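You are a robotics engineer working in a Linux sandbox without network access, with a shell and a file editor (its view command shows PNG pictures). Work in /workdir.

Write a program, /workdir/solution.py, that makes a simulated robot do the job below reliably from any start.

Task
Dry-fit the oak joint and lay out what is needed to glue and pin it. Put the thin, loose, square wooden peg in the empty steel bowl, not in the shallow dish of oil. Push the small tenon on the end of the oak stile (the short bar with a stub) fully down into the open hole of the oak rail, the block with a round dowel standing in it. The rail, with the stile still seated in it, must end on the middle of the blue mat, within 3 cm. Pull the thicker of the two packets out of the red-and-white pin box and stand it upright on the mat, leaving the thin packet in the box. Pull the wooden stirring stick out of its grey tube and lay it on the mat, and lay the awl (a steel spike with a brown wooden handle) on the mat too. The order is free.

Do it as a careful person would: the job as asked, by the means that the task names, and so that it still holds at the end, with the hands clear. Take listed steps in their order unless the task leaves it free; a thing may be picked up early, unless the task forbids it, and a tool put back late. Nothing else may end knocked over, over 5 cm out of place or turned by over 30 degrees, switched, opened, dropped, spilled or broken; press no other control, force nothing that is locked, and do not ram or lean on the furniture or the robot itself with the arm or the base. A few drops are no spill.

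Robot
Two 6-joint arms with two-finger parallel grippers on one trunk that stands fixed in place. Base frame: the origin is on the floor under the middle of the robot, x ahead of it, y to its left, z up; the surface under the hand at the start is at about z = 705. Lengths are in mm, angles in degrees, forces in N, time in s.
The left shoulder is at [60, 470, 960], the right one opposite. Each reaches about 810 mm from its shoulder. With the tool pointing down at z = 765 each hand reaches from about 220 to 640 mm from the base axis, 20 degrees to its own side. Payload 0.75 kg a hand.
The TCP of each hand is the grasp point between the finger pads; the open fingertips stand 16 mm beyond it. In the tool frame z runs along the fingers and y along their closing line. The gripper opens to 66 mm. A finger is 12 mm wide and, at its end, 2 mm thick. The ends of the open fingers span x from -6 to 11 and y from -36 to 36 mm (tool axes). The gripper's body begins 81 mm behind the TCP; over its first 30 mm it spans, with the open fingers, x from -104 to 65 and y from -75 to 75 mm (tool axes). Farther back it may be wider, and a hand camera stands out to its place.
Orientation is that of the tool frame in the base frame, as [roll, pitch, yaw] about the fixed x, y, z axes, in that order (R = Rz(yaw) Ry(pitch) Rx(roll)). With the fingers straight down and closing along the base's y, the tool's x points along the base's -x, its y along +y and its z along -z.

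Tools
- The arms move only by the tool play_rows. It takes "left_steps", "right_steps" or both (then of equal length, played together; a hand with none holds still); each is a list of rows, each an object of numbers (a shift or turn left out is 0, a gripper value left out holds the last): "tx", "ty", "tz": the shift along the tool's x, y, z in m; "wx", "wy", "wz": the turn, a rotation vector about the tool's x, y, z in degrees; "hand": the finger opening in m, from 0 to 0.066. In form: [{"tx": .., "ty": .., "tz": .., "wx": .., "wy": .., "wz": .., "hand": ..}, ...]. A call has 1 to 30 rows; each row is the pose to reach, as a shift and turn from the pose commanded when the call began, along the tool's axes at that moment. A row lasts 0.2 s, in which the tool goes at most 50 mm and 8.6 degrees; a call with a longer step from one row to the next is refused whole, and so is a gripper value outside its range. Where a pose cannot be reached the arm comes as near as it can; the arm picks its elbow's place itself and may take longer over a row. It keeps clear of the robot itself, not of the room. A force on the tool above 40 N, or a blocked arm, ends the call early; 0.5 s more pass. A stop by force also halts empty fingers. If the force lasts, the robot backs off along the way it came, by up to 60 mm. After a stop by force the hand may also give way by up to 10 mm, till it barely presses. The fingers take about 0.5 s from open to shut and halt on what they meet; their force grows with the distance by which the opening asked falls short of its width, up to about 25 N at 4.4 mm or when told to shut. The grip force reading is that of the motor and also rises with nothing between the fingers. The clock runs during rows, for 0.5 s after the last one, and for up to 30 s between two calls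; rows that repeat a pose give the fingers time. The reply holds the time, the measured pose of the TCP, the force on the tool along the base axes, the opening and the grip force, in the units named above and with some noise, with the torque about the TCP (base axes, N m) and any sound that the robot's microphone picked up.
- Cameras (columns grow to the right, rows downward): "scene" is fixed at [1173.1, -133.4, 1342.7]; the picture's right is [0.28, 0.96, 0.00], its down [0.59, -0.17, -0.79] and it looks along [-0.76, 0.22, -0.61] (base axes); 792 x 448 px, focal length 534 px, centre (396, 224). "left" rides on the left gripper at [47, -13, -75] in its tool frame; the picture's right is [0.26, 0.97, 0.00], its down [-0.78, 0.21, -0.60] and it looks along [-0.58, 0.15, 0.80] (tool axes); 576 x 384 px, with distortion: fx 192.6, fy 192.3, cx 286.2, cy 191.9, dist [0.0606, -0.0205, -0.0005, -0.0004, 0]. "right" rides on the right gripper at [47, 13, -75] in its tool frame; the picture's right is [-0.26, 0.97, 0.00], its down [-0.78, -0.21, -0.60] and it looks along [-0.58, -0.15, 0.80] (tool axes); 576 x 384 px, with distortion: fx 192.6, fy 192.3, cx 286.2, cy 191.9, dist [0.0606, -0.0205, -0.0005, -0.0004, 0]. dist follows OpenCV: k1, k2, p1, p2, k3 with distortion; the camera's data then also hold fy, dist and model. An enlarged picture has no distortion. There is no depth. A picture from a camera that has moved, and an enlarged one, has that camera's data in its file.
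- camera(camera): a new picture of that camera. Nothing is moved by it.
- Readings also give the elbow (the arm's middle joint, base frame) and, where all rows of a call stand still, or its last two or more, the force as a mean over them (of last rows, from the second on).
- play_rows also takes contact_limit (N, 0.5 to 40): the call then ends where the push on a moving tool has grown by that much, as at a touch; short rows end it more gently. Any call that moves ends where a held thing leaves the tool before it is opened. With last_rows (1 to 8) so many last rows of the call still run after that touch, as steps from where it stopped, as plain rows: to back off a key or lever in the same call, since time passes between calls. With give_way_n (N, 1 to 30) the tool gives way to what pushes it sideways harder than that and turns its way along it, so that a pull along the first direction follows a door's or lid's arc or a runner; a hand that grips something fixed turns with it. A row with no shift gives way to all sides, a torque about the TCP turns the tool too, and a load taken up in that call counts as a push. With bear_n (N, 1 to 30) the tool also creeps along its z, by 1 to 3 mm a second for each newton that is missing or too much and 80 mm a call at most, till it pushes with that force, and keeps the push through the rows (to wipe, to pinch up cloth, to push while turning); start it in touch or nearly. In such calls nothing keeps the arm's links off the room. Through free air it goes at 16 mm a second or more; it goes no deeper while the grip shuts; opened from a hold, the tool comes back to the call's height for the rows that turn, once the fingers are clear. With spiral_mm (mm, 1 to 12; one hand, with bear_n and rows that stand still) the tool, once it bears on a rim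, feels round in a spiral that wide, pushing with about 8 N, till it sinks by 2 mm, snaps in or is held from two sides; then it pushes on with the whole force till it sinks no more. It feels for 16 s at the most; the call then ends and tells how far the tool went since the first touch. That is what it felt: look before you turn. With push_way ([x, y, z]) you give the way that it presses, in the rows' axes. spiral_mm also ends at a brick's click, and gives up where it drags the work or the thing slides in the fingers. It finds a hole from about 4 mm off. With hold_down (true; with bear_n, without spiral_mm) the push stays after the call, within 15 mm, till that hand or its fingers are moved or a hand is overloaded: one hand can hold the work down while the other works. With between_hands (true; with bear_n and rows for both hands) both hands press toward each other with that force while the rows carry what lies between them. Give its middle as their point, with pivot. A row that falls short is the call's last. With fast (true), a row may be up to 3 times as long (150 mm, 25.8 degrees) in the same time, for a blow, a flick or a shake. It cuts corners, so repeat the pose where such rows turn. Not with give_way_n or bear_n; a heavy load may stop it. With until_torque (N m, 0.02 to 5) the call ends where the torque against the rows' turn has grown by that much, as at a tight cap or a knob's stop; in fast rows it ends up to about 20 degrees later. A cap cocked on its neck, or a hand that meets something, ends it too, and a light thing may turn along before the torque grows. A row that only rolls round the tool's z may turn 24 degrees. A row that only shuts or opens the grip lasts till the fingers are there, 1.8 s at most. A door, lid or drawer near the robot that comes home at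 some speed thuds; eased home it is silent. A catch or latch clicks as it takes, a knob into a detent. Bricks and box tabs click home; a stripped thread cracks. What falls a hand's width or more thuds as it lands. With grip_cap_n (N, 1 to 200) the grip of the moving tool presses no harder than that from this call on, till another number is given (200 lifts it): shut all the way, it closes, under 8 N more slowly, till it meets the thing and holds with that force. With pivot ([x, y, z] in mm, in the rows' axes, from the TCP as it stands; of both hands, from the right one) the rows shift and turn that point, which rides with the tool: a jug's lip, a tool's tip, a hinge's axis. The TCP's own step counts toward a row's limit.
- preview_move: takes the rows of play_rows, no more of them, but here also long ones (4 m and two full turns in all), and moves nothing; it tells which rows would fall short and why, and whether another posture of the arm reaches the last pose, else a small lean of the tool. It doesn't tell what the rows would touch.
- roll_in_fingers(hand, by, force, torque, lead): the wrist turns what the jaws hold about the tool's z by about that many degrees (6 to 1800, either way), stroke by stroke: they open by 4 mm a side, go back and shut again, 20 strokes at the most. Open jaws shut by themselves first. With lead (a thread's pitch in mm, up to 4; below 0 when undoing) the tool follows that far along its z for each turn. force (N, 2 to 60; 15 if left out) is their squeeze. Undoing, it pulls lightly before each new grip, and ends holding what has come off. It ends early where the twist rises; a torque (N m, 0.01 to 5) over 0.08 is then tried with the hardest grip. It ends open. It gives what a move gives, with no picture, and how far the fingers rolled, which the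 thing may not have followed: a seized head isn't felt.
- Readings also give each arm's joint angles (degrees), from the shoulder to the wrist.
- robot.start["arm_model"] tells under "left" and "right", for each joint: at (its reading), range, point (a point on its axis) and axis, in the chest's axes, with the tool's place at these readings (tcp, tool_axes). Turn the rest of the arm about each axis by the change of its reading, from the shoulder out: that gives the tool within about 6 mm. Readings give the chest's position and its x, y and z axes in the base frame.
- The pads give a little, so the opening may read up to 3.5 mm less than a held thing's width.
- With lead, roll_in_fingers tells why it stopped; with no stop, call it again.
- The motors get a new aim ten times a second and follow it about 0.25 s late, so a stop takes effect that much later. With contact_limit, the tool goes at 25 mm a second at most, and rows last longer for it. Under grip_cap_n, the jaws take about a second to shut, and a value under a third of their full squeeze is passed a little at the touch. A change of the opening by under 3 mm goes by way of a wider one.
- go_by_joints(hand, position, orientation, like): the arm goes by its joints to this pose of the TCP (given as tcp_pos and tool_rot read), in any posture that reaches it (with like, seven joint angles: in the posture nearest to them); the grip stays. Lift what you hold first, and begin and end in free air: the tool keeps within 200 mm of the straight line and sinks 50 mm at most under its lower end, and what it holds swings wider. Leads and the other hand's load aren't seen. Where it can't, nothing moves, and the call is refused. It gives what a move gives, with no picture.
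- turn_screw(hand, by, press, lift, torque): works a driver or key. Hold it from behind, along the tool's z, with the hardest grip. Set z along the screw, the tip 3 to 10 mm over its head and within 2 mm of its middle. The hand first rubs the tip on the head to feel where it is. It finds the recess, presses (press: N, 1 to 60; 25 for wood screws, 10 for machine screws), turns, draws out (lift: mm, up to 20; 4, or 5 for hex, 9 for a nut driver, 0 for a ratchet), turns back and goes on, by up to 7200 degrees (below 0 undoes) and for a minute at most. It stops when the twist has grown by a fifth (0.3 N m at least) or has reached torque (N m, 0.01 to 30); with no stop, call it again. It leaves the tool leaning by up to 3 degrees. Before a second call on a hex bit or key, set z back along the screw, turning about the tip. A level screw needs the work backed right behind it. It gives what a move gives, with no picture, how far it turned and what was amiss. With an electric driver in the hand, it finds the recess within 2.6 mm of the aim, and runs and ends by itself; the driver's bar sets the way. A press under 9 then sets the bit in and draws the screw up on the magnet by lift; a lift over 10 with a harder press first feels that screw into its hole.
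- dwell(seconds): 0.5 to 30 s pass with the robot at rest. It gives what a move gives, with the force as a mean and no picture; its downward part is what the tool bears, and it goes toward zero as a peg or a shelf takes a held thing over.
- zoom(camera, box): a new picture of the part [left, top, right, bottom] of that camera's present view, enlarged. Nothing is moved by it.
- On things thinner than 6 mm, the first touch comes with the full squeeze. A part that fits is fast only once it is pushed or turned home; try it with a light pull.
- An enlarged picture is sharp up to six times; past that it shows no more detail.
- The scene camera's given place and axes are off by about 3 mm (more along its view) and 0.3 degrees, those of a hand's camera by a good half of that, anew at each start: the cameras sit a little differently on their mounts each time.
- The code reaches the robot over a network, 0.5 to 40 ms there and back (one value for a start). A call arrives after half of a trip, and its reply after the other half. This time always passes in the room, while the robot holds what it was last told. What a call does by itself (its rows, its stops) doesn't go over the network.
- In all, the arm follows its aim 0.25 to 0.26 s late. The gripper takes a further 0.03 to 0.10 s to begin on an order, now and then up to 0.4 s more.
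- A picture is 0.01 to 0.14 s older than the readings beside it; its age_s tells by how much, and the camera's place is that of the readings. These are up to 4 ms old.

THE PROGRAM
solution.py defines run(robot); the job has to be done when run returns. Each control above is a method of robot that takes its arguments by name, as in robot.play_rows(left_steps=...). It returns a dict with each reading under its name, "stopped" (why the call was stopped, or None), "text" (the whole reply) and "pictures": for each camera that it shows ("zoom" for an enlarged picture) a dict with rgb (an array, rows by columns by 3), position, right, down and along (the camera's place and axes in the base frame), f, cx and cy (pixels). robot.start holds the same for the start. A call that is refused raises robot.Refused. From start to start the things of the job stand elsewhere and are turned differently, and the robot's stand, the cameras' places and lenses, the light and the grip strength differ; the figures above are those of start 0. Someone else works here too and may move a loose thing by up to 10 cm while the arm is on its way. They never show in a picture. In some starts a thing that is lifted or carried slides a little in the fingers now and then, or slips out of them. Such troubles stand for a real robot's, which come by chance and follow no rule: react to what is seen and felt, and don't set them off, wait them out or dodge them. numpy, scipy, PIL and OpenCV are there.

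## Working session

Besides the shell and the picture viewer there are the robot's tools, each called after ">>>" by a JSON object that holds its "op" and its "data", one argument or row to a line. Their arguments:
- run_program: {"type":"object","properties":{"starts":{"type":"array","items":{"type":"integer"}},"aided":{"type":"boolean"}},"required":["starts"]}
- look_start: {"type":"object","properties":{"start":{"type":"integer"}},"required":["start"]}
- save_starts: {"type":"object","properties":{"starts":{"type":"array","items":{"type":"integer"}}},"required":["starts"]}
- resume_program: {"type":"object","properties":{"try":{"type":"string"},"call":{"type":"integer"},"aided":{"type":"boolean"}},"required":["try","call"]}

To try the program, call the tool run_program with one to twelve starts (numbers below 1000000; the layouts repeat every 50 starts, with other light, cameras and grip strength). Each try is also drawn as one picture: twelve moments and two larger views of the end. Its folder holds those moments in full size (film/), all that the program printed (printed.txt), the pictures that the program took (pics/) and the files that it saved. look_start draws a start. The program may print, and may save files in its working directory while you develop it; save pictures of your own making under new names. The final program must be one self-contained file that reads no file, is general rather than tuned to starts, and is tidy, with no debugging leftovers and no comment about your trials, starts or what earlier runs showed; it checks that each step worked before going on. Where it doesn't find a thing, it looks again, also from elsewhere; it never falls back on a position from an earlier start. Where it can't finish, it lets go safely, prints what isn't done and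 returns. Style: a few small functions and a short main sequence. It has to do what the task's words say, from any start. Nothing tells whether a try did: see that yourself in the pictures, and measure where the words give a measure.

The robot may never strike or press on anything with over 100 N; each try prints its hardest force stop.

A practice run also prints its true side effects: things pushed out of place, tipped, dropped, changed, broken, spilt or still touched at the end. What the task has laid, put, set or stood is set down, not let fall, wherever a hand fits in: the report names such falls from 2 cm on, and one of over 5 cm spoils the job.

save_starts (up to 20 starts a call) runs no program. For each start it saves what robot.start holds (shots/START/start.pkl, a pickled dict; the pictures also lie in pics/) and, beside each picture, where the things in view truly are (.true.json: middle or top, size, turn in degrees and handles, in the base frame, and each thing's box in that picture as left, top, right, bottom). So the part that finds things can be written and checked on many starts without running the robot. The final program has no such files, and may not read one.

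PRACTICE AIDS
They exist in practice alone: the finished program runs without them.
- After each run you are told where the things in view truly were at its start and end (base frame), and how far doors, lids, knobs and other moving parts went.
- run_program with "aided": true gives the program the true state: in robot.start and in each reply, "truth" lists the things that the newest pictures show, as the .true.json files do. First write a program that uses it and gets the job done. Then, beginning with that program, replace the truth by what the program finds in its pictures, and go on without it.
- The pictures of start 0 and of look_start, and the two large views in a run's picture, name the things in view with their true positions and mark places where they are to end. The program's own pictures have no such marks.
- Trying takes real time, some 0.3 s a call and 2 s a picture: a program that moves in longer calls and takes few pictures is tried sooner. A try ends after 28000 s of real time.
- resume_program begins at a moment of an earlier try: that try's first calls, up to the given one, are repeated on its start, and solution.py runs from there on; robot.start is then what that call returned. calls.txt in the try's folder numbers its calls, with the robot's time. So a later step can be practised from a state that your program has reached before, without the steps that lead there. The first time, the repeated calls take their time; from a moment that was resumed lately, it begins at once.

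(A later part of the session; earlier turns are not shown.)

```bash
cd /workdir; cat src/s4_*.py src/s5_*.py
```

```text
# ---------------------------------------------------------------- moving an arm

ROW_KEYS = ("tx", "ty", "tz", "wx", "wy", "wz")
WIDE_OPEN, APPROACH = 66, 55
CRUISING_HEIGHT = TABLE + 150


def opening(width):
    return int(min(width + 16, WIDE_OPEN))


def leads(joints):
    """The joints stick, the more the farther the arm reaches: by how much an aim has to lead each, down and up."""
    upper, fore = np.sin(np.radians(np.cumsum(joints[1:3]) + [ELBOW_OFFSET, 0]))
    return np.array([[-0.17, -0.8 - 2.1 * upper - 0.65 * fore, -0.85, -0.12, -0.33, -0.12],
                     [0.17, 0.9 - 0.7 * upper - 0.8 * fore, 0.2, 0.12, 0.18, 0.12]])


class Arm:
    """Moves one arm along joint paths, making up for the friction in its joints."""

    def __init__(self, world, side):
        self.world, self.side, self.aim, self.width = world, side, None, 0
        self.home = tool_pose((300, 470 if side == "left" else -470, 1040))

    @property
    def joints(self):
        return self.world.joints[self.side]

    @property
    def pose(self):
        return self.world.pose(self.side)

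    def reset_aim(self):
        """Command the present pose outright, so that the next rows start from a known aim."""
        tool = self.world.tool[self.side]
        angles = Rotation.from_matrix(tool[:3, :3]).as_euler("xyz", degrees=True)
        self.aim = self.joints
        self.world.read(self.world.robot.go_by_joints(
            hand=self.side, position=tool[:3, 3].tolist(), orientation=angles.tolist()))

    def play(self, aims, gap=None, **options):
        """Command the joint angles, a row for each."""
        for first in range(0, len(aims), 20):
            batch = np.array(aims[first:first + 20])
            steps = between(forward(self.side, self.aim), forward(self.side, batch)) / [1000, 1000, 1000, 1, 1, 1]
            rows = [dict(zip(ROW_KEYS, step), **({} if gap is None else {"hand": gap / 1000})) for step in steps.tolist()]
            reply = self.world.robot.play_rows(**{self.side + "_steps": rows}, **options)
            self.world.read(reply)
            self.aim = batch[-1]
            if reply["stopped"]:
                self.reset_aim()
                raise Setback(f"the {self.side} arm was stopped: {reply['stopped']}")

    def subdivide(self, path, pace):
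        """Fill in a joint path, so that the tool goes at most pace mm and 6 degrees in a step."""
        dense = []
        for a, b in zip(path, path[1:]):
            poses = forward(self.side, np.linspace(a, b, 9))
            steps = between(poses[:-1], poses[1:]) * 8
            count = max(norm(steps[:, :3], axis=1).max() / pace, norm(steps[:, 3:], axis=1).max() / 6, abs(b - a).max() / 8)
            dense += list(np.linspace(a, b, int(count) + 2)[1:])
        return dense

    def follow(self, path, pace, gap=None):
        """Move the joints through the path, with each aim leading its joint by the friction."""
        here, lead, aims = self.joints, self.aim - self.joints, [self.aim]
        for joints in self.subdivide([here, *path], pace):
            (low, high), fading = leads(joints), np.exp(-abs(joints - here) / 10)
            low, high = low + np.minimum(lead - low, 0) * fading, high + np.maximum(lead - high, 0) * fading
            here, lead = joints, np.clip(lead + [3, 8, 3, 3, 3, 3] * (joints - here), low, high)
            aims.append(joints + lead)
        self.play(self.subdivide(aims, 45), gap)

    def slide(self, pose, pace=10, gap=None):
        """Move the hand in a straight line."""
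        step = between(self.pose, pose)
        shares = np.linspace(0, 1, int(norm(step) / pace) + 2)[1:, None]
        self.follow(self.world.readings_for(self.side, self.pose @ twist(shares * step)), 2 * pace, gap)

    def settle(self, pose, tolerance=1.2, rounds=4, gap=None):
        """Correct the aim until the readings put the hand at the pose."""
        for _ in range(rounds):
            if norm(between(self.pose, pose)) > tolerance:
                self.follow([self.world.readings_for(self.side, pose)], 10, gap)

    def slopes(self, point):
        """How far a point that rides with the hand moves for a degree of waist, shoulder and elbow."""
        moved = self.world.hand_at(self.side, self.joints + 0.01 * np.eye(6)[:3]) @ inv(self.pose)
        return (apply(moved, point[None])[:, 0] - point).T * 100

    def nudge(self, degrees, rows=1):
        """Change the aims of waist, shoulder and elbow alone, so that the wrist stays stuck where it is."""
        self.play(np.linspace(self.aim, self.aim + np.r_[degrees, 0, 0, 0], rows + 1)[1:])

    def press(self, force):
        """Bear straight down."""
        self.play([self.aim] * 10, bear_n=force, push_way=(-self.world.tool[self.side][2, :3]).tolist())
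        self.reset_aim()

    def fingers(self, gap):
        self.play([self.aim] * 3, gap)
        return self.world.gap[self.side]

    def let_go(self, width):
        """Open the fingers and draw back."""
        self.fingers(opening(width))
        self.slide(self.pose @ shift(z=-APPROACH))
        self.fingers(WIDE_OPEN)

    def back_off(self):
        """Get clear of the things after a setback: upward with a load, else along the fingers."""
        self.has_lost()
        if self.pose[2, 3] < CRUISING_HEIGHT:
            self.slide(shift(z=40) @ self.pose if self.world.held(self.side) else self.pose @ shift(z=-40))

    def has_lost(self):
        """Tell whether the held thing has left the fingers, and forget its place if so."""
        name = self.world.held(self.side)
        if name and self.world.gap[self.side] < self.width - min(self.width / 2, 7):
            self.world.forget(name)
            return True
        return False

    def travel(self, pose, gap=None):
        """Take the hand to the pose, over the top of what stands on the bench."""
        goal, room = self.world.readings_for(self.side, pose), Room(self.world, self.side)
        if leeway(goal) < -5:
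            raise Setback(f"the {self.side} arm doesn't reach its goal")
        best = max(self.routes(goal, room), key=lambda route: room.along(self.subdivide(route, 25)))
        if room.along(self.subdivide(best, 25)) < -3:
            raise Setback(f"the {self.side} arm has no free way")
        self.follow(best[1:], 30, gap)

    def routes(self, goal, room):
        """Joint paths from here to the goal, the more direct ones first."""
        start, end = forward(self.side, self.joints), forward(self.side, goal)
        if norm(between(start, end) * [1, 1, 1, 2, 2, 2]) < 100:
            yield [self.joints, goal]
        for height, inward in product(CRUISING_HEIGHT + span(0, 140, 70), (0, 0.5, -0.5)):
            tops = []
            for pose in (start, end):
                rise, toward = max(height - room.lowest(pose), 0), (shoulder(self.side) - pose[:3, 3])[:2]
                tops.append(backward(self.side, shift(*toward / norm(toward) * inward * rise, rise) @ pose))
            if leeway(np.array(tops)).min() > min(0, leeway(self.joints), leeway(goal)) - 1:
                yield [self.joints, *tops, goal]
        yield [self.joints, goal]

    def park(self):
        if norm(between(self.pose, self.home)) > 60:
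            self.travel(self.home)


class Room:
    """What one hand, and the thing in it, has to keep clear of."""

    def __init__(self, world, side):
        self.world, self.side = world, side
        carried = [name for name in world.things if world.holder(name) == side]
        self.load = [(hand_shape(round(world.gap[side])), np.eye(4))]
        self.load += [(SHAPES[name], inv(world.pose(side)) @ world.pose(name)) for name in carried]
        others = world.bodies("mat", *carried) + world.arm_bodies(SIDES[side == "left"]) + [(BEAM, BEAM_POSE)]
        self.points = np.vstack([apply(pose, shape.points[::2]) for shape, pose in others])

    def lowest(self, hand):
        return min(apply(hand @ pose, shape.corners)[:, 2].min() for shape, pose in self.load)

    def clearance(self, joints):
        hand = self.world.hand_at(self.side, joints)
        bodies = [(shape, hand @ pose) for shape, pose in self.load] + [(LINK, links(self.side, joints)[1])]
        return min(self.lowest(hand) - TABLE, *(shape.distance(apply(inv(pose), self.points)) for shape, pose in bodies))

    def along(self, path):
        """The least clearance on a path, up to an ample 25 mm; less is needed near its ends."""
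        ends = np.minimum(np.arange(len(path)) + 1, np.arange(len(path))[::-1])
        rooms = np.array([self.clearance(joints) for joints in path])
        return np.minimum(rooms + np.maximum(20 - 5 * ends, 0) * (rooms > 0), 25).min()


# ---------------------------------------------------------------- choosing grips and places

NEVER = 1e6
# For each thing: (points to grip, turns that put the closing line along y and the hand over z,
# width there, how far the fingertips go past the point, extra cost).
HOLDS = {
    "peg": [([(x, 0, 0) for x in (0, -10, 10)], turn("x", span(0, 270, 90)), 10, (2,), 0)],
    "rail": [([(x, 0, 6) for x in (0, -10, 10)], [np.eye(4)], 60, (16, 10), 0),
             ([(40, 0, 45)], [turn("z", 90)], 10, (12,), 30)],
    "stile": [([(x, 0, 0) for x in (-12, -25, -38)], turn("x", [0, 180]), 40, (11, 7), 0),
              ([(x, 0, 0) for x in (-12, -25, -38)], turn("x", [90, 270]), 30, (15, 7), 0)],
    "packet": [([(x, 0, 36) for x in span(-36, 36, 6)], [np.eye(4)], 44, (5,), 0),
               ([(x, 0, 25) for x in span(-24, 24, 12)], [np.eye(4)], 44, (12,), 0)],
    "stick": [([(x, 0, 0) for x in (0, -30, 30, -55, 55, -75, 75)], turn("x", [0, 180]), 16, (9, 5, 2), 0)],
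    "awl": [([(x, 0, 0) for x in (-35, -45)], turn("x", span(-30, 30, 7.5)), 37, (13, 9, 6), 0),
            ([(7, 0, 0)], turn("x", span(-48, 48, 8)), 15, (9, 6, 4), 6),
            ([(x, 0, 0) for x in (22, 45)], turn("x", span(-45, 45, 7.5)), 5, (7, 4), 12)],
}
BALANCE = {"peg": (0, 0.02), "rail": (0, 0.15), "stile": (-12, 0.03), "packet": (0, 0.15),
           "stick": (0, 0.02), "awl": (-35, 0.03)}


@lru_cache(maxsize=None)
def grips(name):
    """The ways to grip a thing, as arrays: the tool's pose in its axes, its width, and a cost."""
    found, (balance, lever) = [], BALANCE[name]
    for points, turns, width, depths, extra in HOLDS[name]:
        for point, axes, yaw, lean, depth in product(points, turns, (0, 180), span(-60, 60, 7.5), depths):
            past = (depth - 7 * abs(np.sin(np.radians(lean)))) / np.cos(np.radians(lean))
            pose = shift(*point) @ axes @ tool_pose((0, 0, 0), yaw, lean) @ shift(-4, 0, past - 16)
            room = hand_shape(WIDE_OPEN + 4).distance(apply(inv(pose), SHAPES[name].points[::3]))
            if room > 3:
                found.append((pose, width, extra + lever * abs(point[0] - balance) + 4 * (1 - depth / depths[0])))
    return [np.array(column) for column in zip(*found)]


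def squeeze_cost(room, ample):
    """Nothing for ample room, more as it gets tight, and NEVER for a touch."""
    return np.where(room < 0.5, NEVER, 5 * np.maximum(1 - room / ample, 0) ** 2)


def posture_cost(world, side, poses, width, grace=0):
    """How awkward the tool poses are for an arm; NEVER if out of reach or too near the bench or the robot."""
    joints = world.readings_for(side, poses)
    cost = np.where(leeway(joints) + grace < 2, NEVER, 20 / (np.maximum(leeway(joints), 0) + 2))
    cost += 6 * (1 + poses[..., 2, 2]) + (joints[..., 3] / 90) ** 2 + (joints[..., 5] / 120) ** 2
    shape, chosen = hand_shape(opening(width)), cost < NEVER
    points = np.vstack([shape.corners, shape.edge[::3]])
    x, z = (poses[chosen][:, axis] @ np.c_[points, np.ones(len(points))].T for axis in (0, 2))
    beam = np.maximum(x - 170, abs(z - 813) - 20).min(1)
    cost[chosen] += squeeze_cost(beam + 2 * grace - 12, 20)
    cost[chosen] += squeeze_cost(z[:, points[:, 2] < 0].min(1) + 2 * grace - TABLE - 10, 15)
    cost[chosen] += NEVER * (z.min(1) + grace < world.height(poses[chosen][:, :3, 3]) + 0.5)
    return cost


def crowding(clouds, pose, width, grace=0):
    """How tight it is for the hand among the point clouds, on its way in and as the fingers close."""
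    poses, shape = inv(pose @ shift(z=np.array([0, -20, -APPROACH]))), hand_shape(opening(width), opening(width) - width)
    near = [cloud for cloud in clouds if norm(cloud[::20] - pose[:3, 3], axis=1).min() < 260]
    return sum(squeeze_cost(shape.distance(apply(poses, cloud).reshape(-1, 3)) + grace, 10) for cloud in near)


def clouds(world, name):
    """Points on each of the other things that stand on the bench."""
    return [apply(pose, shape.points[::2]) for shape, pose in world.bodies("mat", name, *filter(world.holder, SHAPES))]


def cheapest(costs, extra, count=1, limit=250):
    """The (total, index) pairs with the least sum of a known cost and a slowly computed extra one."""
    best = []
    for index in np.argsort(costs)[:limit]:
        if costs[index] >= (best[-1][0] if len(best) == count else NEVER):
            break
        best = sorted(best + [(costs[index] + extra(index), index)])[:count]
    return [pair for pair in best if pair[0] < NEVER]


def shuffled(costs, whim):
    """The costs with some chance in them once whim is above zero, so that a second try differs from the first."""
    return costs + np.random.default_rng(whim).random(len(costs)) * 3 * min(whim, 3)


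def spaced(world, name, poses, ample):
    """The poses that leave room between a thing and the others, and what they cost."""
    others = cKDTree(np.vstack(clouds(world, name))[:, :2])
    outline = np.vstack([SHAPES[name].corners[::4], SHAPES[name].skin[:40]])
    room = others.query(apply(poses, outline)[..., :2], distance_upper_bound=60)[0].min(1)
    return poses[room > 8], squeeze_cost(room[room > 8], ample) + squeeze_cost(room[room > 8] - 7.5, 12)


def mat_margin(world, name, poses):
    """How far inside the mat's edges a thing would lie."""
    corners = apply(inv(world.pose("mat")) @ poses, SHAPES[name].corners)
    return ([160, 100] - abs(corners[..., :2])).min((-1, -2))


def seating_cost(world, rails):
    """For each pose of the rail, how hard it would be to bring the stile there, directly or by a stopover."""
    holds, widths, costs = grips("stile")
    some = (holds[:, 0, 2] > 0.4) & (widths == 40) & (costs < 0.5)
    best = np.full(len(rails), 100.0)
    for side in SIDES if "stile" in world.things else ():
        picks = posture_cost(world, side, world.pose("stile") @ holds[some], 40)
        picks = np.minimum(picks, np.where(holds[some, 0, 2] < 0.65, 20, NEVER))
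        seats = posture_cost(world, side, chain(rails, SEATS, holds[some]), 40, -3).reshape(len(rails), -1, len(picks))
        best = np.minimum(best, (seats + picks).min((1, 2)))
    return best


def goals(world, name):
    """The poses in which a thing may end, and what they cost."""
    yaws = turn("z", span(0, 345, 15))
    if name == "stile":
        return world.pose("rail") @ SEATS, np.zeros(len(SEATS))
    if name == "peg":
        poses = chain(shift(*world.pose("bowl")[:2, 3], TABLE + 9), yaws, resting(name))
        return poses, np.zeros(len(poses))
    top = shift(*world.pose("mat")[:2, 3], TABLE + 4) @ turn("z", heading(world.pose("mat")))
    if name == "rail":
        poses, costs = spaced(world, name, chain(top, grid((-8, 0, 8), (-8, 0, 8)), yaws, resting(name)), 35)
        return poses, costs + 0.3 * norm((poses - top)[:, :2, 3], axis=1) + seating_cost(world, poses)
    poses = chain(top, grid(span(-140, 140, 10), span(-80, 80, 10)), yaws)
    poses, costs = spaced(world, name, poses[mat_margin(world, name, poses) > (-3 if name == "stick" else 4)], 35)
    costs += 2 * squeeze_cost(mat_margin(world, name, poses) + 4, 20) + 4 - norm((poses - top)[:, :2, 3], axis=1) / 40
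    drops = np.array([0, 4, 8] if name == "stick" else [0])
    rests = chain(shift(z=drops), resting(name))
    return chain(poses, rests), (costs[:, None] + np.repeat(drops / 4, len(resting(name)))).ravel()


def sample(count, most):
    return np.random.default_rng(0).permutation(count)[:most]


def stopovers(world, name):
    """Free places on the bench from which a thing can be taken to its goal, and what that would cost."""
    poses, costs = spaced(world, name, chain(grid(span(290, 530, 30), span(-300, 150, 30), TABLE), turn("z", span(0, 330, 30))), 60)
    footprint = apply(poses, block(*np.ptp(SHAPES[name].corners, axis=0) + 50))[..., :2]
    bare = cKDTree(BENCH_POINTS[world.bare, :2]).query(footprint)[0].max(1) < 14
    chosen = np.flatnonzero(bare)[np.argsort(costs[bare])[:500]]
    rests, (ends, end_costs), (holds, widths, hold_costs) = resting(name), goals(world, name), grips(name)
    poses, some = chain(poses[chosen], rests[:1] if name == "awl" else rests), sample(len(ends), 200)
    onward = np.full(len(poses), 200.0)
    for side in SIDES:
        gap, tried = widths.max(), sample(len(holds), 400)
        last = (posture_cost(world, side, ends[some, None] @ holds[tried], gap) + end_costs[some, None]).min(0, initial=NEVER) + hold_costs[tried]
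        best = np.argsort(last)[:min(60, (last < NEVER).sum())]
        if len(best):
            onward = np.minimum(onward, (posture_cost(world, side, poses[:, None] @ holds[tried[best]], gap) + last[best]).min(1))
    onward = np.repeat(onward.reshape(len(chosen), -1), len(rests) if name == "awl" else 1, axis=1)
    costs = (onward + costs[chosen, None]).ravel()
    poses = chain(poses, inv(rests[0]) @ rests) if name == "awl" else poses
    return poses, costs


def placing(world, side, name, holds, widths, hold_costs, ends, end_costs, grace=0):
    """The cheapest pair of a grip and an end pose, as (cost, index of the grip, end pose); or None."""
    some = sample(len(ends), 150000 // len(holds))
    hands = ends[some, None] @ holds
    costs = posture_cost(world, side, hands, max(widths), grace) + end_costs[some, None] + hold_costs
    others, hands = clouds(world, name), hands.reshape(-1, 4, 4)
    for cost, index in cheapest(costs.ravel(), lambda k: crowding(others, hands[k], widths[k % len(holds)], grace)):
        return cost, index % len(holds), ends[some[index // len(holds)]]


def picking(world, side, name, grace=0, whim=0):
    """The best grips that an arm can take on a thing where it is, as (cost, index) pairs."""
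    holds, widths, costs = grips(name)
    hands, others = world.pose(name) @ holds, clouds(world, name)
    for width in np.unique(widths):
        no_way_in = posture_cost(world, side, hands @ shift(z=-APPROACH), width, 2.5 * grace) >= NEVER
        costs = costs + np.where(widths == width, posture_cost(world, side, hands, width, grace) + NEVER * no_way_in, 0)
    return cheapest(shuffled(costs, whim), lambda k: crowding(others, hands[k], widths[k], grace), 100, 500)


def choose_grip(world, name, whim=0):
    """The arm, the grip, the thing's width there and the grace needed, to take it to its goal or a stopover."""
    holds, widths, _ = grips(name)
    for grace in (0, 2.5):
        picks = {side: picking(world, side, name, grace, whim) for side in SIDES}
        for targets in (goals, stopovers):
            ends, plans = targets(world, name), []
            for side in (side for side in SIDES if picks[side]):
                costs, chosen = (np.array(column) for column in zip(*picks[side]))
                plan = placing(world, side, name, holds[chosen], widths[chosen], costs, *ends, grace)
                plans += [(plan[0], side, chosen[plan[1]])] if plan else []
            if plans:
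                _, side, index = min(plans)
                return side, holds[index], widths[index], grace
    raise Setback(f"no arm can take the {name}")


def choose_place(world, side, name, width, whim=0):
    """Where to set down the held thing, whether that is its goal, and the grace needed."""
    hold = inv(world.pose(name)) @ world.pose(side)
    for grace, targets in product((1, 3), (goals, stopovers)):
        ends, costs = targets(world, name)
        plan = placing(world, side, name, hold[None], [width], 0, ends, shuffled(costs, whim), grace)
        if plan:
            return plan[2], targets is goals, grace
    raise Setback(f"there is no place to set down the {name}")


def choose_spare_place(world, side, name, width):
    """A pose of the hand that lays the held thing on the bench, if need be swivelling it in the fingers."""
    swivels = span(-60, 60, 10)
    holds = inv(world.pose(name)) @ world.pose(side) @ shift(4, 0, 10) @ turn("y", swivels) @ shift(-4, 0, -10)
    plan = placing(world, side, name, holds, [width] * len(holds), abs(swivels), *stopovers(world, name), 3)
    if not plan:
        raise Setback(f"there is no place to put the {name} aside")
    return plan[2] @ holds[plan[1]]


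def come_to_rest(world, name, pose):
    """Where a thing will lie that is let go at the pose."""
    if name in ("stick", "awl"):
        return shift(*pose[:2, 3], world.height(pose[None, :3, 3])[0]) @ turn("z", heading(pose)) @ resting(name)[0]
    return pose
```

```bash
cd /workdir; cat src/s6_*.py; cat dev/hooks.py dev/mk.py dev/ed.py dev/tools.py dev/lg.py dev/sh.py
```

```text
# ---------------------------------------------------------------- the work

ORDER = ("peg", "rail", "stile", "packet", "stick", "awl")
DESTINATION = {"peg": "bowl", "stile": "rail"}
LIFT = {"packet": 100, "stick": 135}
BENCH_PARTS = [block(330, 380, 130, (x, y, TABLE + 55)) for x in (370, 640) for y in (-170, 190)]
LOOKOUTS = [("right", (340, -170, 1010)), ("left", (380, 170, 1030)), ("left", (540, 290, 1000)),
            ("right", (480, -220, 960)), ("right", (300, -60, 930)), ("left", (440, 120, 960))]
ATTEMPTS, ROUNDS, PECKS = 5, 4, 8


class Worker:
    """Looks for the things and moves them with both arms."""

    def __init__(self, robot):
        self.world, self.unseen, self.setbacks = World(robot), set(), dict.fromkeys(ORDER, 0)
        self.mishaps = Setback, robot.Refused
        self.arms = {side: Arm(self.world, side) for side in SIDES}
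        for arm in self.arms.values():
            arm.reset_aim()

    def arm(self, side):
        """One arm to work with, after the other has got out of its way."""
        self.arms[SIDES[side == "left"]].park()
        return self.arms[side]

    def park(self):
        for arm in self.arms.values():
            arm.park()

    def survey(self, lookouts=0, names=()):
        """Look over the bench, from ever more places, until all things are known; check the named ones closely."""
        world, views = self.world, []
        self.park()
        for stage, lookout in enumerate([None, *LOOKOUTS]):
            if lookout is None:
                fresh = world.look(*(("scene", part) for part in BENCH_PARTS))
            elif not world.held(lookout[0]):
                side, point = lookout
                self.arm(side).travel(tool_pose(point), WIDE_OPEN)
                fresh = world.look((side, None), (side, block(200, 300, 1, (point[0] + 60, point[1], TABLE))))
            views += fresh
            world.review(fresh, names)
            for name in world.missing():
                world.find(name, views, SURE if stage < lookouts else FOUND)
            if stage >= lookouts and self.unseen.issuperset(world.missing()):
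                break
        self.unseen = set(world.missing())

    def need(self, *names):
        """Search for what has got lost; these things must be known."""
        self.unseen -= set(names)
        if not self.unseen.issuperset(self.world.missing()):
            self.survey()
        self.expect(*names)

    def expect(self, *names):
        for name in names:
            if name not in self.world.things:
                raise Setback(f"the {name} isn't to be seen")

    def watch(self, arm, names, wide=False):
        """Look closely at things, and see that they are where they are believed to be."""
        world, points = self.world, self.world.surroundings(*names)
        world.review(world.look(*[(arm.side, None)] * wide, ("scene", points), (arm.side, points)), names)
        self.expect(*names)

    def confirm(self, arm, name, hand, width, grace):
        """See that a planned pose of the hand is still within reach and free."""
        if max(posture_cost(self.world, arm.side, hand[None], width, grace + 2.5)[0],
               crowding(clouds(self.world, name), hand, width, grace + 2.5)) >= NEVER:
            raise Setback(f"the hand no longer fits at the {name}")

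    def pick_up(self, name):
        world = self.world
        side, hold, width, grace = choose_grip(world, name, self.setbacks[name])
        arm, planned = self.arm(side), world.pose(name) @ hold

        def aim(wide):
            self.watch(arm, [name], wide)
            if norm(between(planned, world.pose(name) @ hold) * [1, 1, 1, 2, 2, 2]) > 25:
                raise Setback(f"the {name} has moved")
            self.confirm(arm, name, world.pose(name) @ hold, width, grace)
            return world.pose(name) @ hold

        arm.travel(planned @ shift(z=-APPROACH), WIDE_OPEN)
        arm.slide(aim(True) @ shift(z=-28))
        hand = aim(False)
        arm.settle(hand @ shift(z=-28), gap=opening(width))
        arm.slide(hand, 5, opening(width))
        arm.settle(hand, 1.5, 2)
        if not width - min(width / 2, 7) < arm.fingers(0) < width + 2:
            arm.let_go(width)
            raise Setback(f"the fingers missed the {name}")
        world.put(name, arm.pose @ twist(between(arm.pose, hand) * [1, 0, 1, 0, 1, 0]) @ inv(hold), IN_FINGERS, side)
        arm.width, axis = width, world.pose(name)[:3, 0]
        way = axis * np.sign(axis[2]) if abs(axis[2]) > 0.9 else np.array([0, 0, 1])
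        arm.slide(shift(*way * LIFT.get(name, 50)) @ arm.pose)
        self.check_hold(arm, name)

    def check_hold(self, arm, name):
        """Make sure that the thing is still in the fingers, and see how it sits there."""
        if arm.has_lost():
            raise Setback(f"the {name} has slipped out of the fingers")
        self.watch(arm, [name])

    def hand_for(self, arm, name, pose, height=0):
        """The pose of the hand that holds the thing so high over the pose."""
        return shift(z=height) @ pose @ inv(self.world.pose(name)) @ arm.pose

    def set_down(self, name):
        world, arm = self.world, self.arm(self.world.holder(name))
        pose, final, grace = choose_place(world, arm.side, name, arm.width, self.setbacks[name])
        base = DESTINATION.get(name, "mat")
        planned, seating = world.pose(base), final and name == "stile"
        arm.travel(self.hand_for(arm, name, pose, APPROACH))
        self.check_hold(arm, name)
        self.watch(arm, [base] if final else [name], wide=True)
        if final:
            if norm((world.pose(base) - planned)[:3, 3]) > 15:
                raise Setback(f"the {base} has moved")
            pose = world.pose(base) @ inv(planned) @ pose if seating else shift(*(world.pose(base) - planned)[:2, 3]) @ pose
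        self.confirm(arm, name, self.hand_for(arm, name, pose), arm.width, grace)
        if seating:
            self.insert(arm, inv(world.pose(base)) @ pose)
        else:
            arm.slide(self.hand_for(arm, name, pose, 14))
            self.check_hold(arm, name)
            arm.settle(self.hand_for(arm, name, pose, 12), 1.5)
            arm.slide(self.hand_for(arm, name, pose, -1), 4)
        pose = world.pose(name) if seating else come_to_rest(world, name, pose)
        nest = (IN_MORTISE if seating else LEANING, base) if final and name in DESTINATION else ()
        world.put(name, pose, *nest)
        arm.let_go(arm.width)
        self.watch(arm, [name])

    def insert(self, arm, seat):
        """Feed the tenon into the mortise by sight, trying again if it lands on the rim, and push it home."""
        world = self.world

        def hand(height):
            return self.hand_for(arm, "stile", world.pose("rail") @ seat, height)

        for miss in range(PECKS):
            arm.slide(hand(TENON_LENGTH + 22))
            self.watch(arm, ["stile", "rail"])
            above = world.readings_for(arm.side, hand(TENON_LENGTH)) - [0, 0.9, 0, 0, 0, 0]
            arm.follow([above], 5)
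            self.watch(arm, ["stile", "rail"])
            if self.peck(arm, 0.3 * miss * np.array([np.cos(2.4 * miss), np.sin(2.4 * miss), 0])):
                break
        else:
            arm.slide(hand(TENON_LENGTH + 22))
            raise Setback("the tenon doesn't go into the mortise")
        arm.slide(hand(-2), 4)
        arm.press(15)
        self.watch(arm, ["stile", "rail"])

    def peck(self, arm, aside):
        """Line the tenon up with waist and elbow, lower it with the shoulder, and tell whether it went in."""
        def tip():
            return (self.world.pose("stile") @ shift(TENON_TIP))[:3, 3]

        mouth = (self.world.pose("rail") @ MORTISE)[:3, 3] + aside
        for _ in range(30):
            slopes = arm.slopes(tip())
            way = mouth - tip()
            if norm(way - slopes[:, 1] * way[2] / slopes[2, 1]) < 0.5 or way[2] > -1:
                break
            arm.nudge(np.clip(0.7 * np.linalg.solve(slopes, way), -0.12, 0.12) * [1, 0, 1])
        arm.nudge([0, (way[2] - 2) / slopes[2, 1], 0], 6)
        arm.nudge(np.linalg.solve(slopes, [0, 0, -8]), 4)
        return tip()[2] < mouth[2] - 6

    def done(self, name):
        world = self.world
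        base = DESTINATION.get(name, "mat")
        if name not in world.things or base not in world.things or world.holder(name):
            return False
        pose = inv(world.pose(base)) @ world.pose(name)
        if name == "peg":
            return norm(pose[:2, 3]) < 35 and pose[2, 3] < 10
        if name == "stile":
            return pose[2, 0] < -0.98 and norm(pose[:2, 3] - MORTISE[:2, 3]) < 5 and pose[2, 3] < SEATS[0, 2, 3] + 2
        if name == "rail":
            return norm(pose[:2, 3]) < 22
        return mat_margin(world, name, world.pose(name)) > -12

    def undone(self):
        return [name for name in ORDER if not self.done(name)]

    def put_aside(self, arm):
        """Lay what the hand holds on a free part of the bench."""
        name = self.world.held(arm.side)
        if name:
            hand = choose_spare_place(self.world, arm.side, name, arm.width)
            self.arm(arm.side).travel(shift(z=LIFT.get(name, APPROACH)) @ hand)
            arm.slide(hand, 5)
            self.world.forget(name)
            arm.let_go(arm.width)

    def attempt(self, step, *arguments):
        """Tell whether a step went through; if not, get the hands clear."""
        try:
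            step(*arguments)
            return True
        except self.mishaps as reason:
            print(reason)
        for arm in self.arms.values():
            with suppress(*self.mishaps):
                arm.back_off()
        return False

    def move(self, name):
        """Take a thing one step toward its goal."""
        self.need(name, DESTINATION.get(name, "mat"))
        if not self.done(name):
            if not self.world.holder(name):
                self.pick_up(name)
            self.set_down(name)

    def bring(self, name):
        """Take a thing to its goal, trying again after each setback, and end with empty hands."""
        for _ in range(ATTEMPTS):
            if not self.done(name):
                self.setbacks[name] += not self.attempt(self.move, name)
        for arm in self.arms.values():
            any(self.attempt(self.put_aside, arm) for _ in range(ATTEMPTS))


def run(robot):
    worker = Worker(robot)
    worker.attempt(worker.survey, 2)
    for _ in range(ROUNDS):
        for name in ORDER:
            worker.bring(name)
        if worker.attempt(worker.survey, 0, ORDER) and not worker.undone():
            break
    worker.attempt(worker.park)
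    if worker.undone():
        print("Not done:", ", ".join(worker.undone()))


# ================= dev hooks
import time as _time, pickle as _pickle, traceback as _tb
np.set_printoptions(precision=1,suppress=True,linewidth=200)
#COMMON
class _Rec:
    def __init__(s,r): s.r=r; s.start=r.start; s.Refused=r.Refused; s.n=0; s.log=[]; s.truth={}; s.t=0; s.last=r.start; s.fresh={}; s.seen={}
    def __getattr__(s,k):
        def f(**kw):
            r=getattr(s.r,k)(**kw); s.n+=1
            if 'left_tcp_pos' in r: s.t=r.get('time',s.t); s.last=r
            s.fresh=truth_poses(r['truth']) if r.get('truth') else {}
            s.truth.update(s.fresh); s.seen[s.n]=s.fresh
            s.log.append((s.n,k,kw if k!='play_rows' else {a:(b[-1] if isinstance(b,list) else b) for a,b in kw.items()},{a:b if a!='pictures' else {c:dict(p,rgb=cv2.imencode('.png',p['rgb'])[1]) for c,p in b.items()} for a,b in r.items()}))
            return r
        return f
def _wrap(cls,name,after):
    old=getattr(cls,name) if cls else globals()[name]
    def new(*a,**k):
        t=_time.process_time(); r=old(*a,**k); after(r,_time.process_time()-t,*a,**k); return r
    setattr(cls,name,new) if cls else globals().__setitem__(name,new)
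_F=[]
def _p(*a):
    if not _F: _F.append(open('dbg.txt','w'))
    _print(f'[{_R.n} {_R.t:.0f}s]',*a,file=_F[0],flush=True)
_print=print
def print(*a):
    _p('PRINT',*a)
    if str(a[0]).startswith(('Not','calls','Trace')): _print(*a)
def _err(w,n):
    T=_R.fresh.get(n)
    if T is None or n not in w.things: return ''
    return str((w.pose(n)-T)[:3,3])
def _look(vs,t,w,*shots):
  for k,v in enumerate(vs):
    cam=v.camera; _R.fresh=_R.seen[_R.n-len(vs)+1+k]; _p('look',_R.n-len(vs)+1+k,cam,f'f{v.focal[0]:.0f} {t:.1f}s',' '.join(f'{n[:5]}:{a:.2f}/{b:.2f}{_err(w,n)}' for n,(a,b) in v.support.items() if b>.15))
    cv2.imwrite(f'o{_R.n-len(vs)+1+k:03d}_{cam}.jpg',draw(v,w,False)[...,::-1],[1,88])
  _R.fresh={a:b for k in range(len(vs)) for a,b in _R.seen[_R.n-len(vs)+1+k].items()}
_wrap(World,'look',_look)
_wrap(None,'best_pose',lambda r,t,n,*a:_p('  best',n,f'{r[0]:.2f}',r[1][:3,3],f'{heading(r[1]):.0f} {t:.1f}s',(r[1]-_R.truth[n])[:3,3] if n in _R.truth else ''))
_wrap(World,'track',lambda r,t,w,n,vs:_p('  track',n,'%.2f/%.2f'%w.check(n,vs),w.pose(n)[:3,3],_err(w,n),'inhand '+str(between(np.eye(4),inv(w.pose(n))@w.pose(w.holder(n)))) if w.holder(n) else '',f'{t:.1f}s'))
def _lean(T): return f'{T[:3,3]} lean {np.degrees(np.arccos(-T[2,2])):.0f} toward {np.degrees(np.arctan2(T[1,2],T[0,2])):.0f} x {heading(T):.0f}'
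_wrap(None,'choose_grip',lambda r,t,w,n,k:_p('GRIP',n,r[0],'w',r[2],'grace',r[3],_lean(w.pose(n)@r[1]),'q',w.readings_for(r[0],w.pose(n)@r[1]),'site',r[1][:3,3],f'{t:.1f}s'))
_wrap(None,'choose_place',lambda r,t,w,s,n,g,k:_p('PLACE',n,r[1],r[2],r[0][:3,3],f'{heading(r[0]):.0f}','hand',_lean(r[0]@inv(w.pose(n))@w.pose(s)),f'{t:.1f}s'))
def _mv(tag):
    def f(r,t,a,pose,*x,**k): _p('   ',tag,a.side,'miss',(a.pose-pose)[:3,3],between(a.pose,pose)[3:],'at',a.pose[:3,3],'lead',a.aim-a.joints,'F',_R.last[a.side+'_contact_force'],f'{t:.1f}s' if t>.5 else '')
    return f
for _n in('travel','slide','settle'): _wrap(Arm,_n,_mv(_n))
_wrap(Arm,'press',lambda r,t,a,f,**k:_p('    press',f,k,a.pose[:3,3]))
_wrap(Arm,'fingers',lambda r,t,a,g:_p('    fingers',g,'->',r))
def _ng(r,t,a,d,n=1):
    w=a.world; tip=(w.pose('stile')@shift(TENON_TIP))[:3,3]; way=(w.pose('rail')@MORTISE)[:3,3]-tip; s=a.slopes(tip)
    _p('      nudge',np.round(d,2).tolist(),'way',way,'cross',(way-s[:,1]*way[2]/s[2,1])[:2],'lead',(a.aim-a.joints)[:3].round(2).tolist(),'F',_R.last[a.side+'_contact_force'])
_wrap(Arm,'nudge',_ng)
_wrap(Worker,'peck',lambda r,t,*a:_p('PECK',r))
def _snap(w,tag):
    d={k:v for k,v in w.__dict__.items() if k not in('robot','first')}; _pickle.dump(d,open(f'w{_R.n:03d}_{tag}.pkl','wb'))
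_cg,_cp=choose_grip,choose_place
def choose_grip(w,n,k): _snap(w,'g'+n); return _cg(w,n,k)
def choose_place(w,s,n,g,k): _snap(w,'p'+n); return _cp(w,s,n,g,k)
_run=run
def run(robot):
    global _R
    _R=_Rec(robot); t=_time.process_time()
    try: _run(_R)
    except Exception: print(_tb.format_exc())
    _pickle.dump(_R.log,open('log.pkl','wb')); _pickle.dump(robot.start,open('start.pkl','wb'))
    print('calls',_R.n,'sim',_R.t,'cpu',round(_time.process_time()-t))
import glob,sys
src=''.join(open(f).read() for f in sorted(glob.glob('/workdir/src/s[0-9]_*.py')))
if 'final' not in sys.argv:
    src+=open('/workdir/dev/hooks.py').read().replace('#COMMON',open('/workdir/dev/common.py').read())
    for a in sys.argv[1:]: src+='\n'+(open(a).read() if a.endswith('.py') else a)+'\n'
open('/workdir/solution.py','w').write(src)
compile(src,'s','exec'); print(src.count('\n'),'lines')
def sub(p,a,b,cnt=1):
    p='/workdir/src/'+[f for f in __import__('os').listdir('/workdir/src') if f.startswith(p)][0]
    s=open(p).read(); assert a in s,(p,a); open(p,'w').write(s.replace(a,b) if cnt==0 else s.replace(a,b,cnt))
def cut(p,a,b,new):
    p='/workdir/src/'+[f for f in __import__('os').listdir('/workdir/src') if f.startswith(p)][0]
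    s=open(p).read(); i=s.index(a); j=s.index(b,i) if b else len(s); open(p,'w').write(s[:i]+new+s[j:])
import json,pickle,cv2,numpy as np,glob,time
src=''.join(open(f).read() for f in sorted(glob.glob('/workdir/src/s[0-9]_*.py')))
open('/workdir/dev/S.py','w').write(src)
from S import *
np.set_printoptions(precision=1,suppress=True,linewidth=170)
exec(open('/workdir/dev/common.py').read())
def sheet(ims,cols,name='z.png'):
    h=max(i.shape[0] for i in ims);w=max(i.shape[1] for i in ims)
    S=np.zeros((h*((len(ims)+cols-1)//cols),w*cols,3),np.uint8)
    for k,i in enumerate(ims): S[k//cols*h:k//cols*h+i.shape[0],k%cols*w:k%cols*w+i.shape[1]]=i
    cv2.imwrite('/workdir/pics/'+name,S[...,::-1])
def start_truth(s):
    return truth_poses([t for c in('scene','left','right') for t in json.load(open(f'/workdir/shots/{s}/pics/000_{c}.true.json'))['things']])
class Fake:
    def __init__(s,n): s.start=pickle.load(open(f'/workdir/shots/{n}/start.pkl','rb'))
    def camera(s,camera): return {'pictures':{camera:s.start['pictures'][camera]}}
def plot(pts,title='',size=(440,300)):
    """pts: (x,y,colour)"""
    im=np.full((size[1],size[0],3),255,np.uint8); P=np.array([p[:2] for p in pts]); lo,hi=P.min(0),P.max(0); lo,hi=lo-.05*(hi-lo),hi+.05*(hi-lo)
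    f=lambda x,y:(int(35+(x-lo[0])/(hi[0]-lo[0])*(size[0]-40)),int(size[1]-18-(y-lo[1])/(hi[1]-lo[1])*(size[1]-25)))
    for a in(0,1):
        st=10**np.floor(np.log10((hi-lo)[a]/3)); st*=1 if (hi-lo)[a]/st<8 else 2 if (hi-lo)[a]/st<16 else 5
        for v in np.arange(np.ceil(lo[a]/st),hi[a]/st)*st:
            p,q=(f(v,lo[1]),f(v,hi[1])) if a==0 else (f(lo[0],v),f(hi[0],v)); cv2.line(im,p,q,(215,215,215)); cv2.putText(im,f'{v:.4g}',(p[0]-10,p[1]+13) if a==0 else (1,p[1]+4),0,.36,(0,0,0))
    for x,y,c in pts: cv2.circle(im,f(x,y),2,c,-1)
    cv2.putText(im,title,(45,14),0,.5,(0,120,0)); return im
def load_pic(run,n):
    f=glob.glob(f'/workdir/runs/{run}/pics/{n:03d}_*.png')[0]; d=json.load(open(f[:-4]+'.json')); d['rgb']=cv2.imread(f)[...,::-1].copy(); return d
class Replay:
    """feeds a recorded run to a World"""
    def __init__(s,run):
        d=f'/workdir/runs/{run}/'; s.log=pickle.load(open(d+'log.pkl','rb')); s.start=pickle.load(open(d+'start.pkl','rb')); s.truth=truth_poses(s.start.get('truth',[])); s.fresh={}
    def camera(s,**k): return s.now
    zoom=camera
    def looks(s,w):
        for n,k,kw,r in s.log:
            s.n=n
            if 'left_tcp_pos' in r:
                w.read(r)
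            if r.get('pictures') and k in('camera','zoom'):
                s.now={'pictures':{c:dict(p,rgb=cv2.imdecode(p['rgb'],1)) for c,p in r['pictures'].items()}}; s.fresh=truth_poses(r.get('truth',[])); s.truth.update(s.fresh)
                yield kw['camera']
def rgb_of(v): return (np.clip(cv2.cvtColor(v.lab/np.float32([1,1.5,1.5]),cv2.COLOR_Lab2RGB),0,1)*255).astype(np.uint8)
def crop(v,T,name,size=300,r=85,bodies=()):
    c,d=v.project(T[:3,3]); k=size/2/(r*v.focal[0]/d); M=np.array([[k,0,size/2-k*c[0]],[0,k,size/2-k*c[1]]]); im=cv2.warpAffine(rgb_of(v),M,(size,size),flags=cv2.INTER_CUBIC)
    if name:
        sh=SHAPES[name]; P=apply(T,sh.edge[sh.outline(apply(inv(T),v.pose[None,:3,3]))[0]]); P=P[v.first_hit([(sh,T),*bodies],P-v.pose[:3,3])>.995]
        for u in v.project(P)[0]: cv2.circle(im,tuple(np.round(M@np.r_[u,1]).astype(int)),0,(0,255,0),-1)
    return im
G1=[f'007_start{s}' for s in (1,2,3,6,7,9,13,18,19,32)]

def snap(run,pat):
    w=World.__new__(World); f=sorted(glob.glob(f'/workdir/runs/{run}/w{pat}*.pkl'))[-1]; w.__dict__.update(pickle.load(open(f,'rb'))); return w
def lean(T): return f'lean {np.degrees(np.arccos(-T[2,2])):.0f}>{np.degrees(np.arctan2(T[1,2],T[0,2])):.0f}'
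class Tape:
    """plays back recorded replies in order"""
    Refused=KeyError
    def __init__(s,run):
        R=Replay(run); s.log,s.start,s.truth,s.n=R.log,R.start,dict(R.truth),0
    def __getattr__(s,k):
        def f(**kw):
            pic=k in('camera','zoom')
            if not pic and s.log[s.n][1] in('camera','zoom'): return s.last
            while pic and s.log[s.n][1] not in('camera','zoom'): s.n+=1
            r=dict(s.log[s.n][3]); s.n+=1
            if r.get('pictures'): r['pictures']={c:dict(p,rgb=cv2.imdecode(p['rgb'],1)) for c,p in r['pictures'].items()}
            if not pic: s.last=r
            s.truth.update(truth_poses(r.get('truth') or []))
            return r
        return f
def surveyed(run):
    import S
    T=Tape(run); W=Worker(T); V=[]; old=W.world.look
    def look(*a): v=old(*a); V.extend(v); return v
    W.world.look=look; W.survey(2); return T,W.world,V
from tools import *
import sys,re
run,a,b=sys.argv[1],int(sys.argv[2]),int(sys.argv[3]); side=sys.argv[4]
R=Replay(run); last=None
for n,k,kw,r in R.log:
    if side+'_tcp_pos' in r and k not in('camera','zoom'):
        T=shift(*r[side+'_tcp_pos']); T[:3,:3]=Rotation.from_euler('xyz',r[side+'_tool_rot'],degrees=True).as_matrix(); q=backward(side,T)
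        if a<=n<=b: print(n,k[:6],r['time'],T[:3,3],'dq',np.round(q-last,2).tolist(),'F',r[side+'_contact_force'],r[side+'_finger_gap'],{x:y for x,y in kw.items() if x not in(side+'_steps','position','orientation','hand','push_way')},r['stopped'] or '',[l for l in r['text'].split('\n') if not re.match(r'(left|right|time|chest)',l)])
        last=q
    if a<=n<=b and len(sys.argv)>5:
        for t in r.get('truth',[]):
            if any(x in t['name'] for x in sys.argv[5:]): print('      ',n,t['name'],t.get('centre',t.get('top')),t.get('yaw'),t.get('tilt'))
import sys,glob
from tools import *
run=sys.argv[1]; ims=[]
for n in sys.argv[3:]:
    f=glob.glob(f'/workdir/runs/{run}/o{int(n):03d}_*.jpg')[0]; im=cv2.imread(f)[...,::-1]; im=cv2.resize(im,(int(im.shape[1]*384/im.shape[0]),384),interpolation=cv2.INTER_AREA)[:,:680].copy(); cv2.putText(im,n,(5,18),0,.6,(255,0,0),2); ims.append(im)
sheet(ims,int(sys.argv[2]))
```

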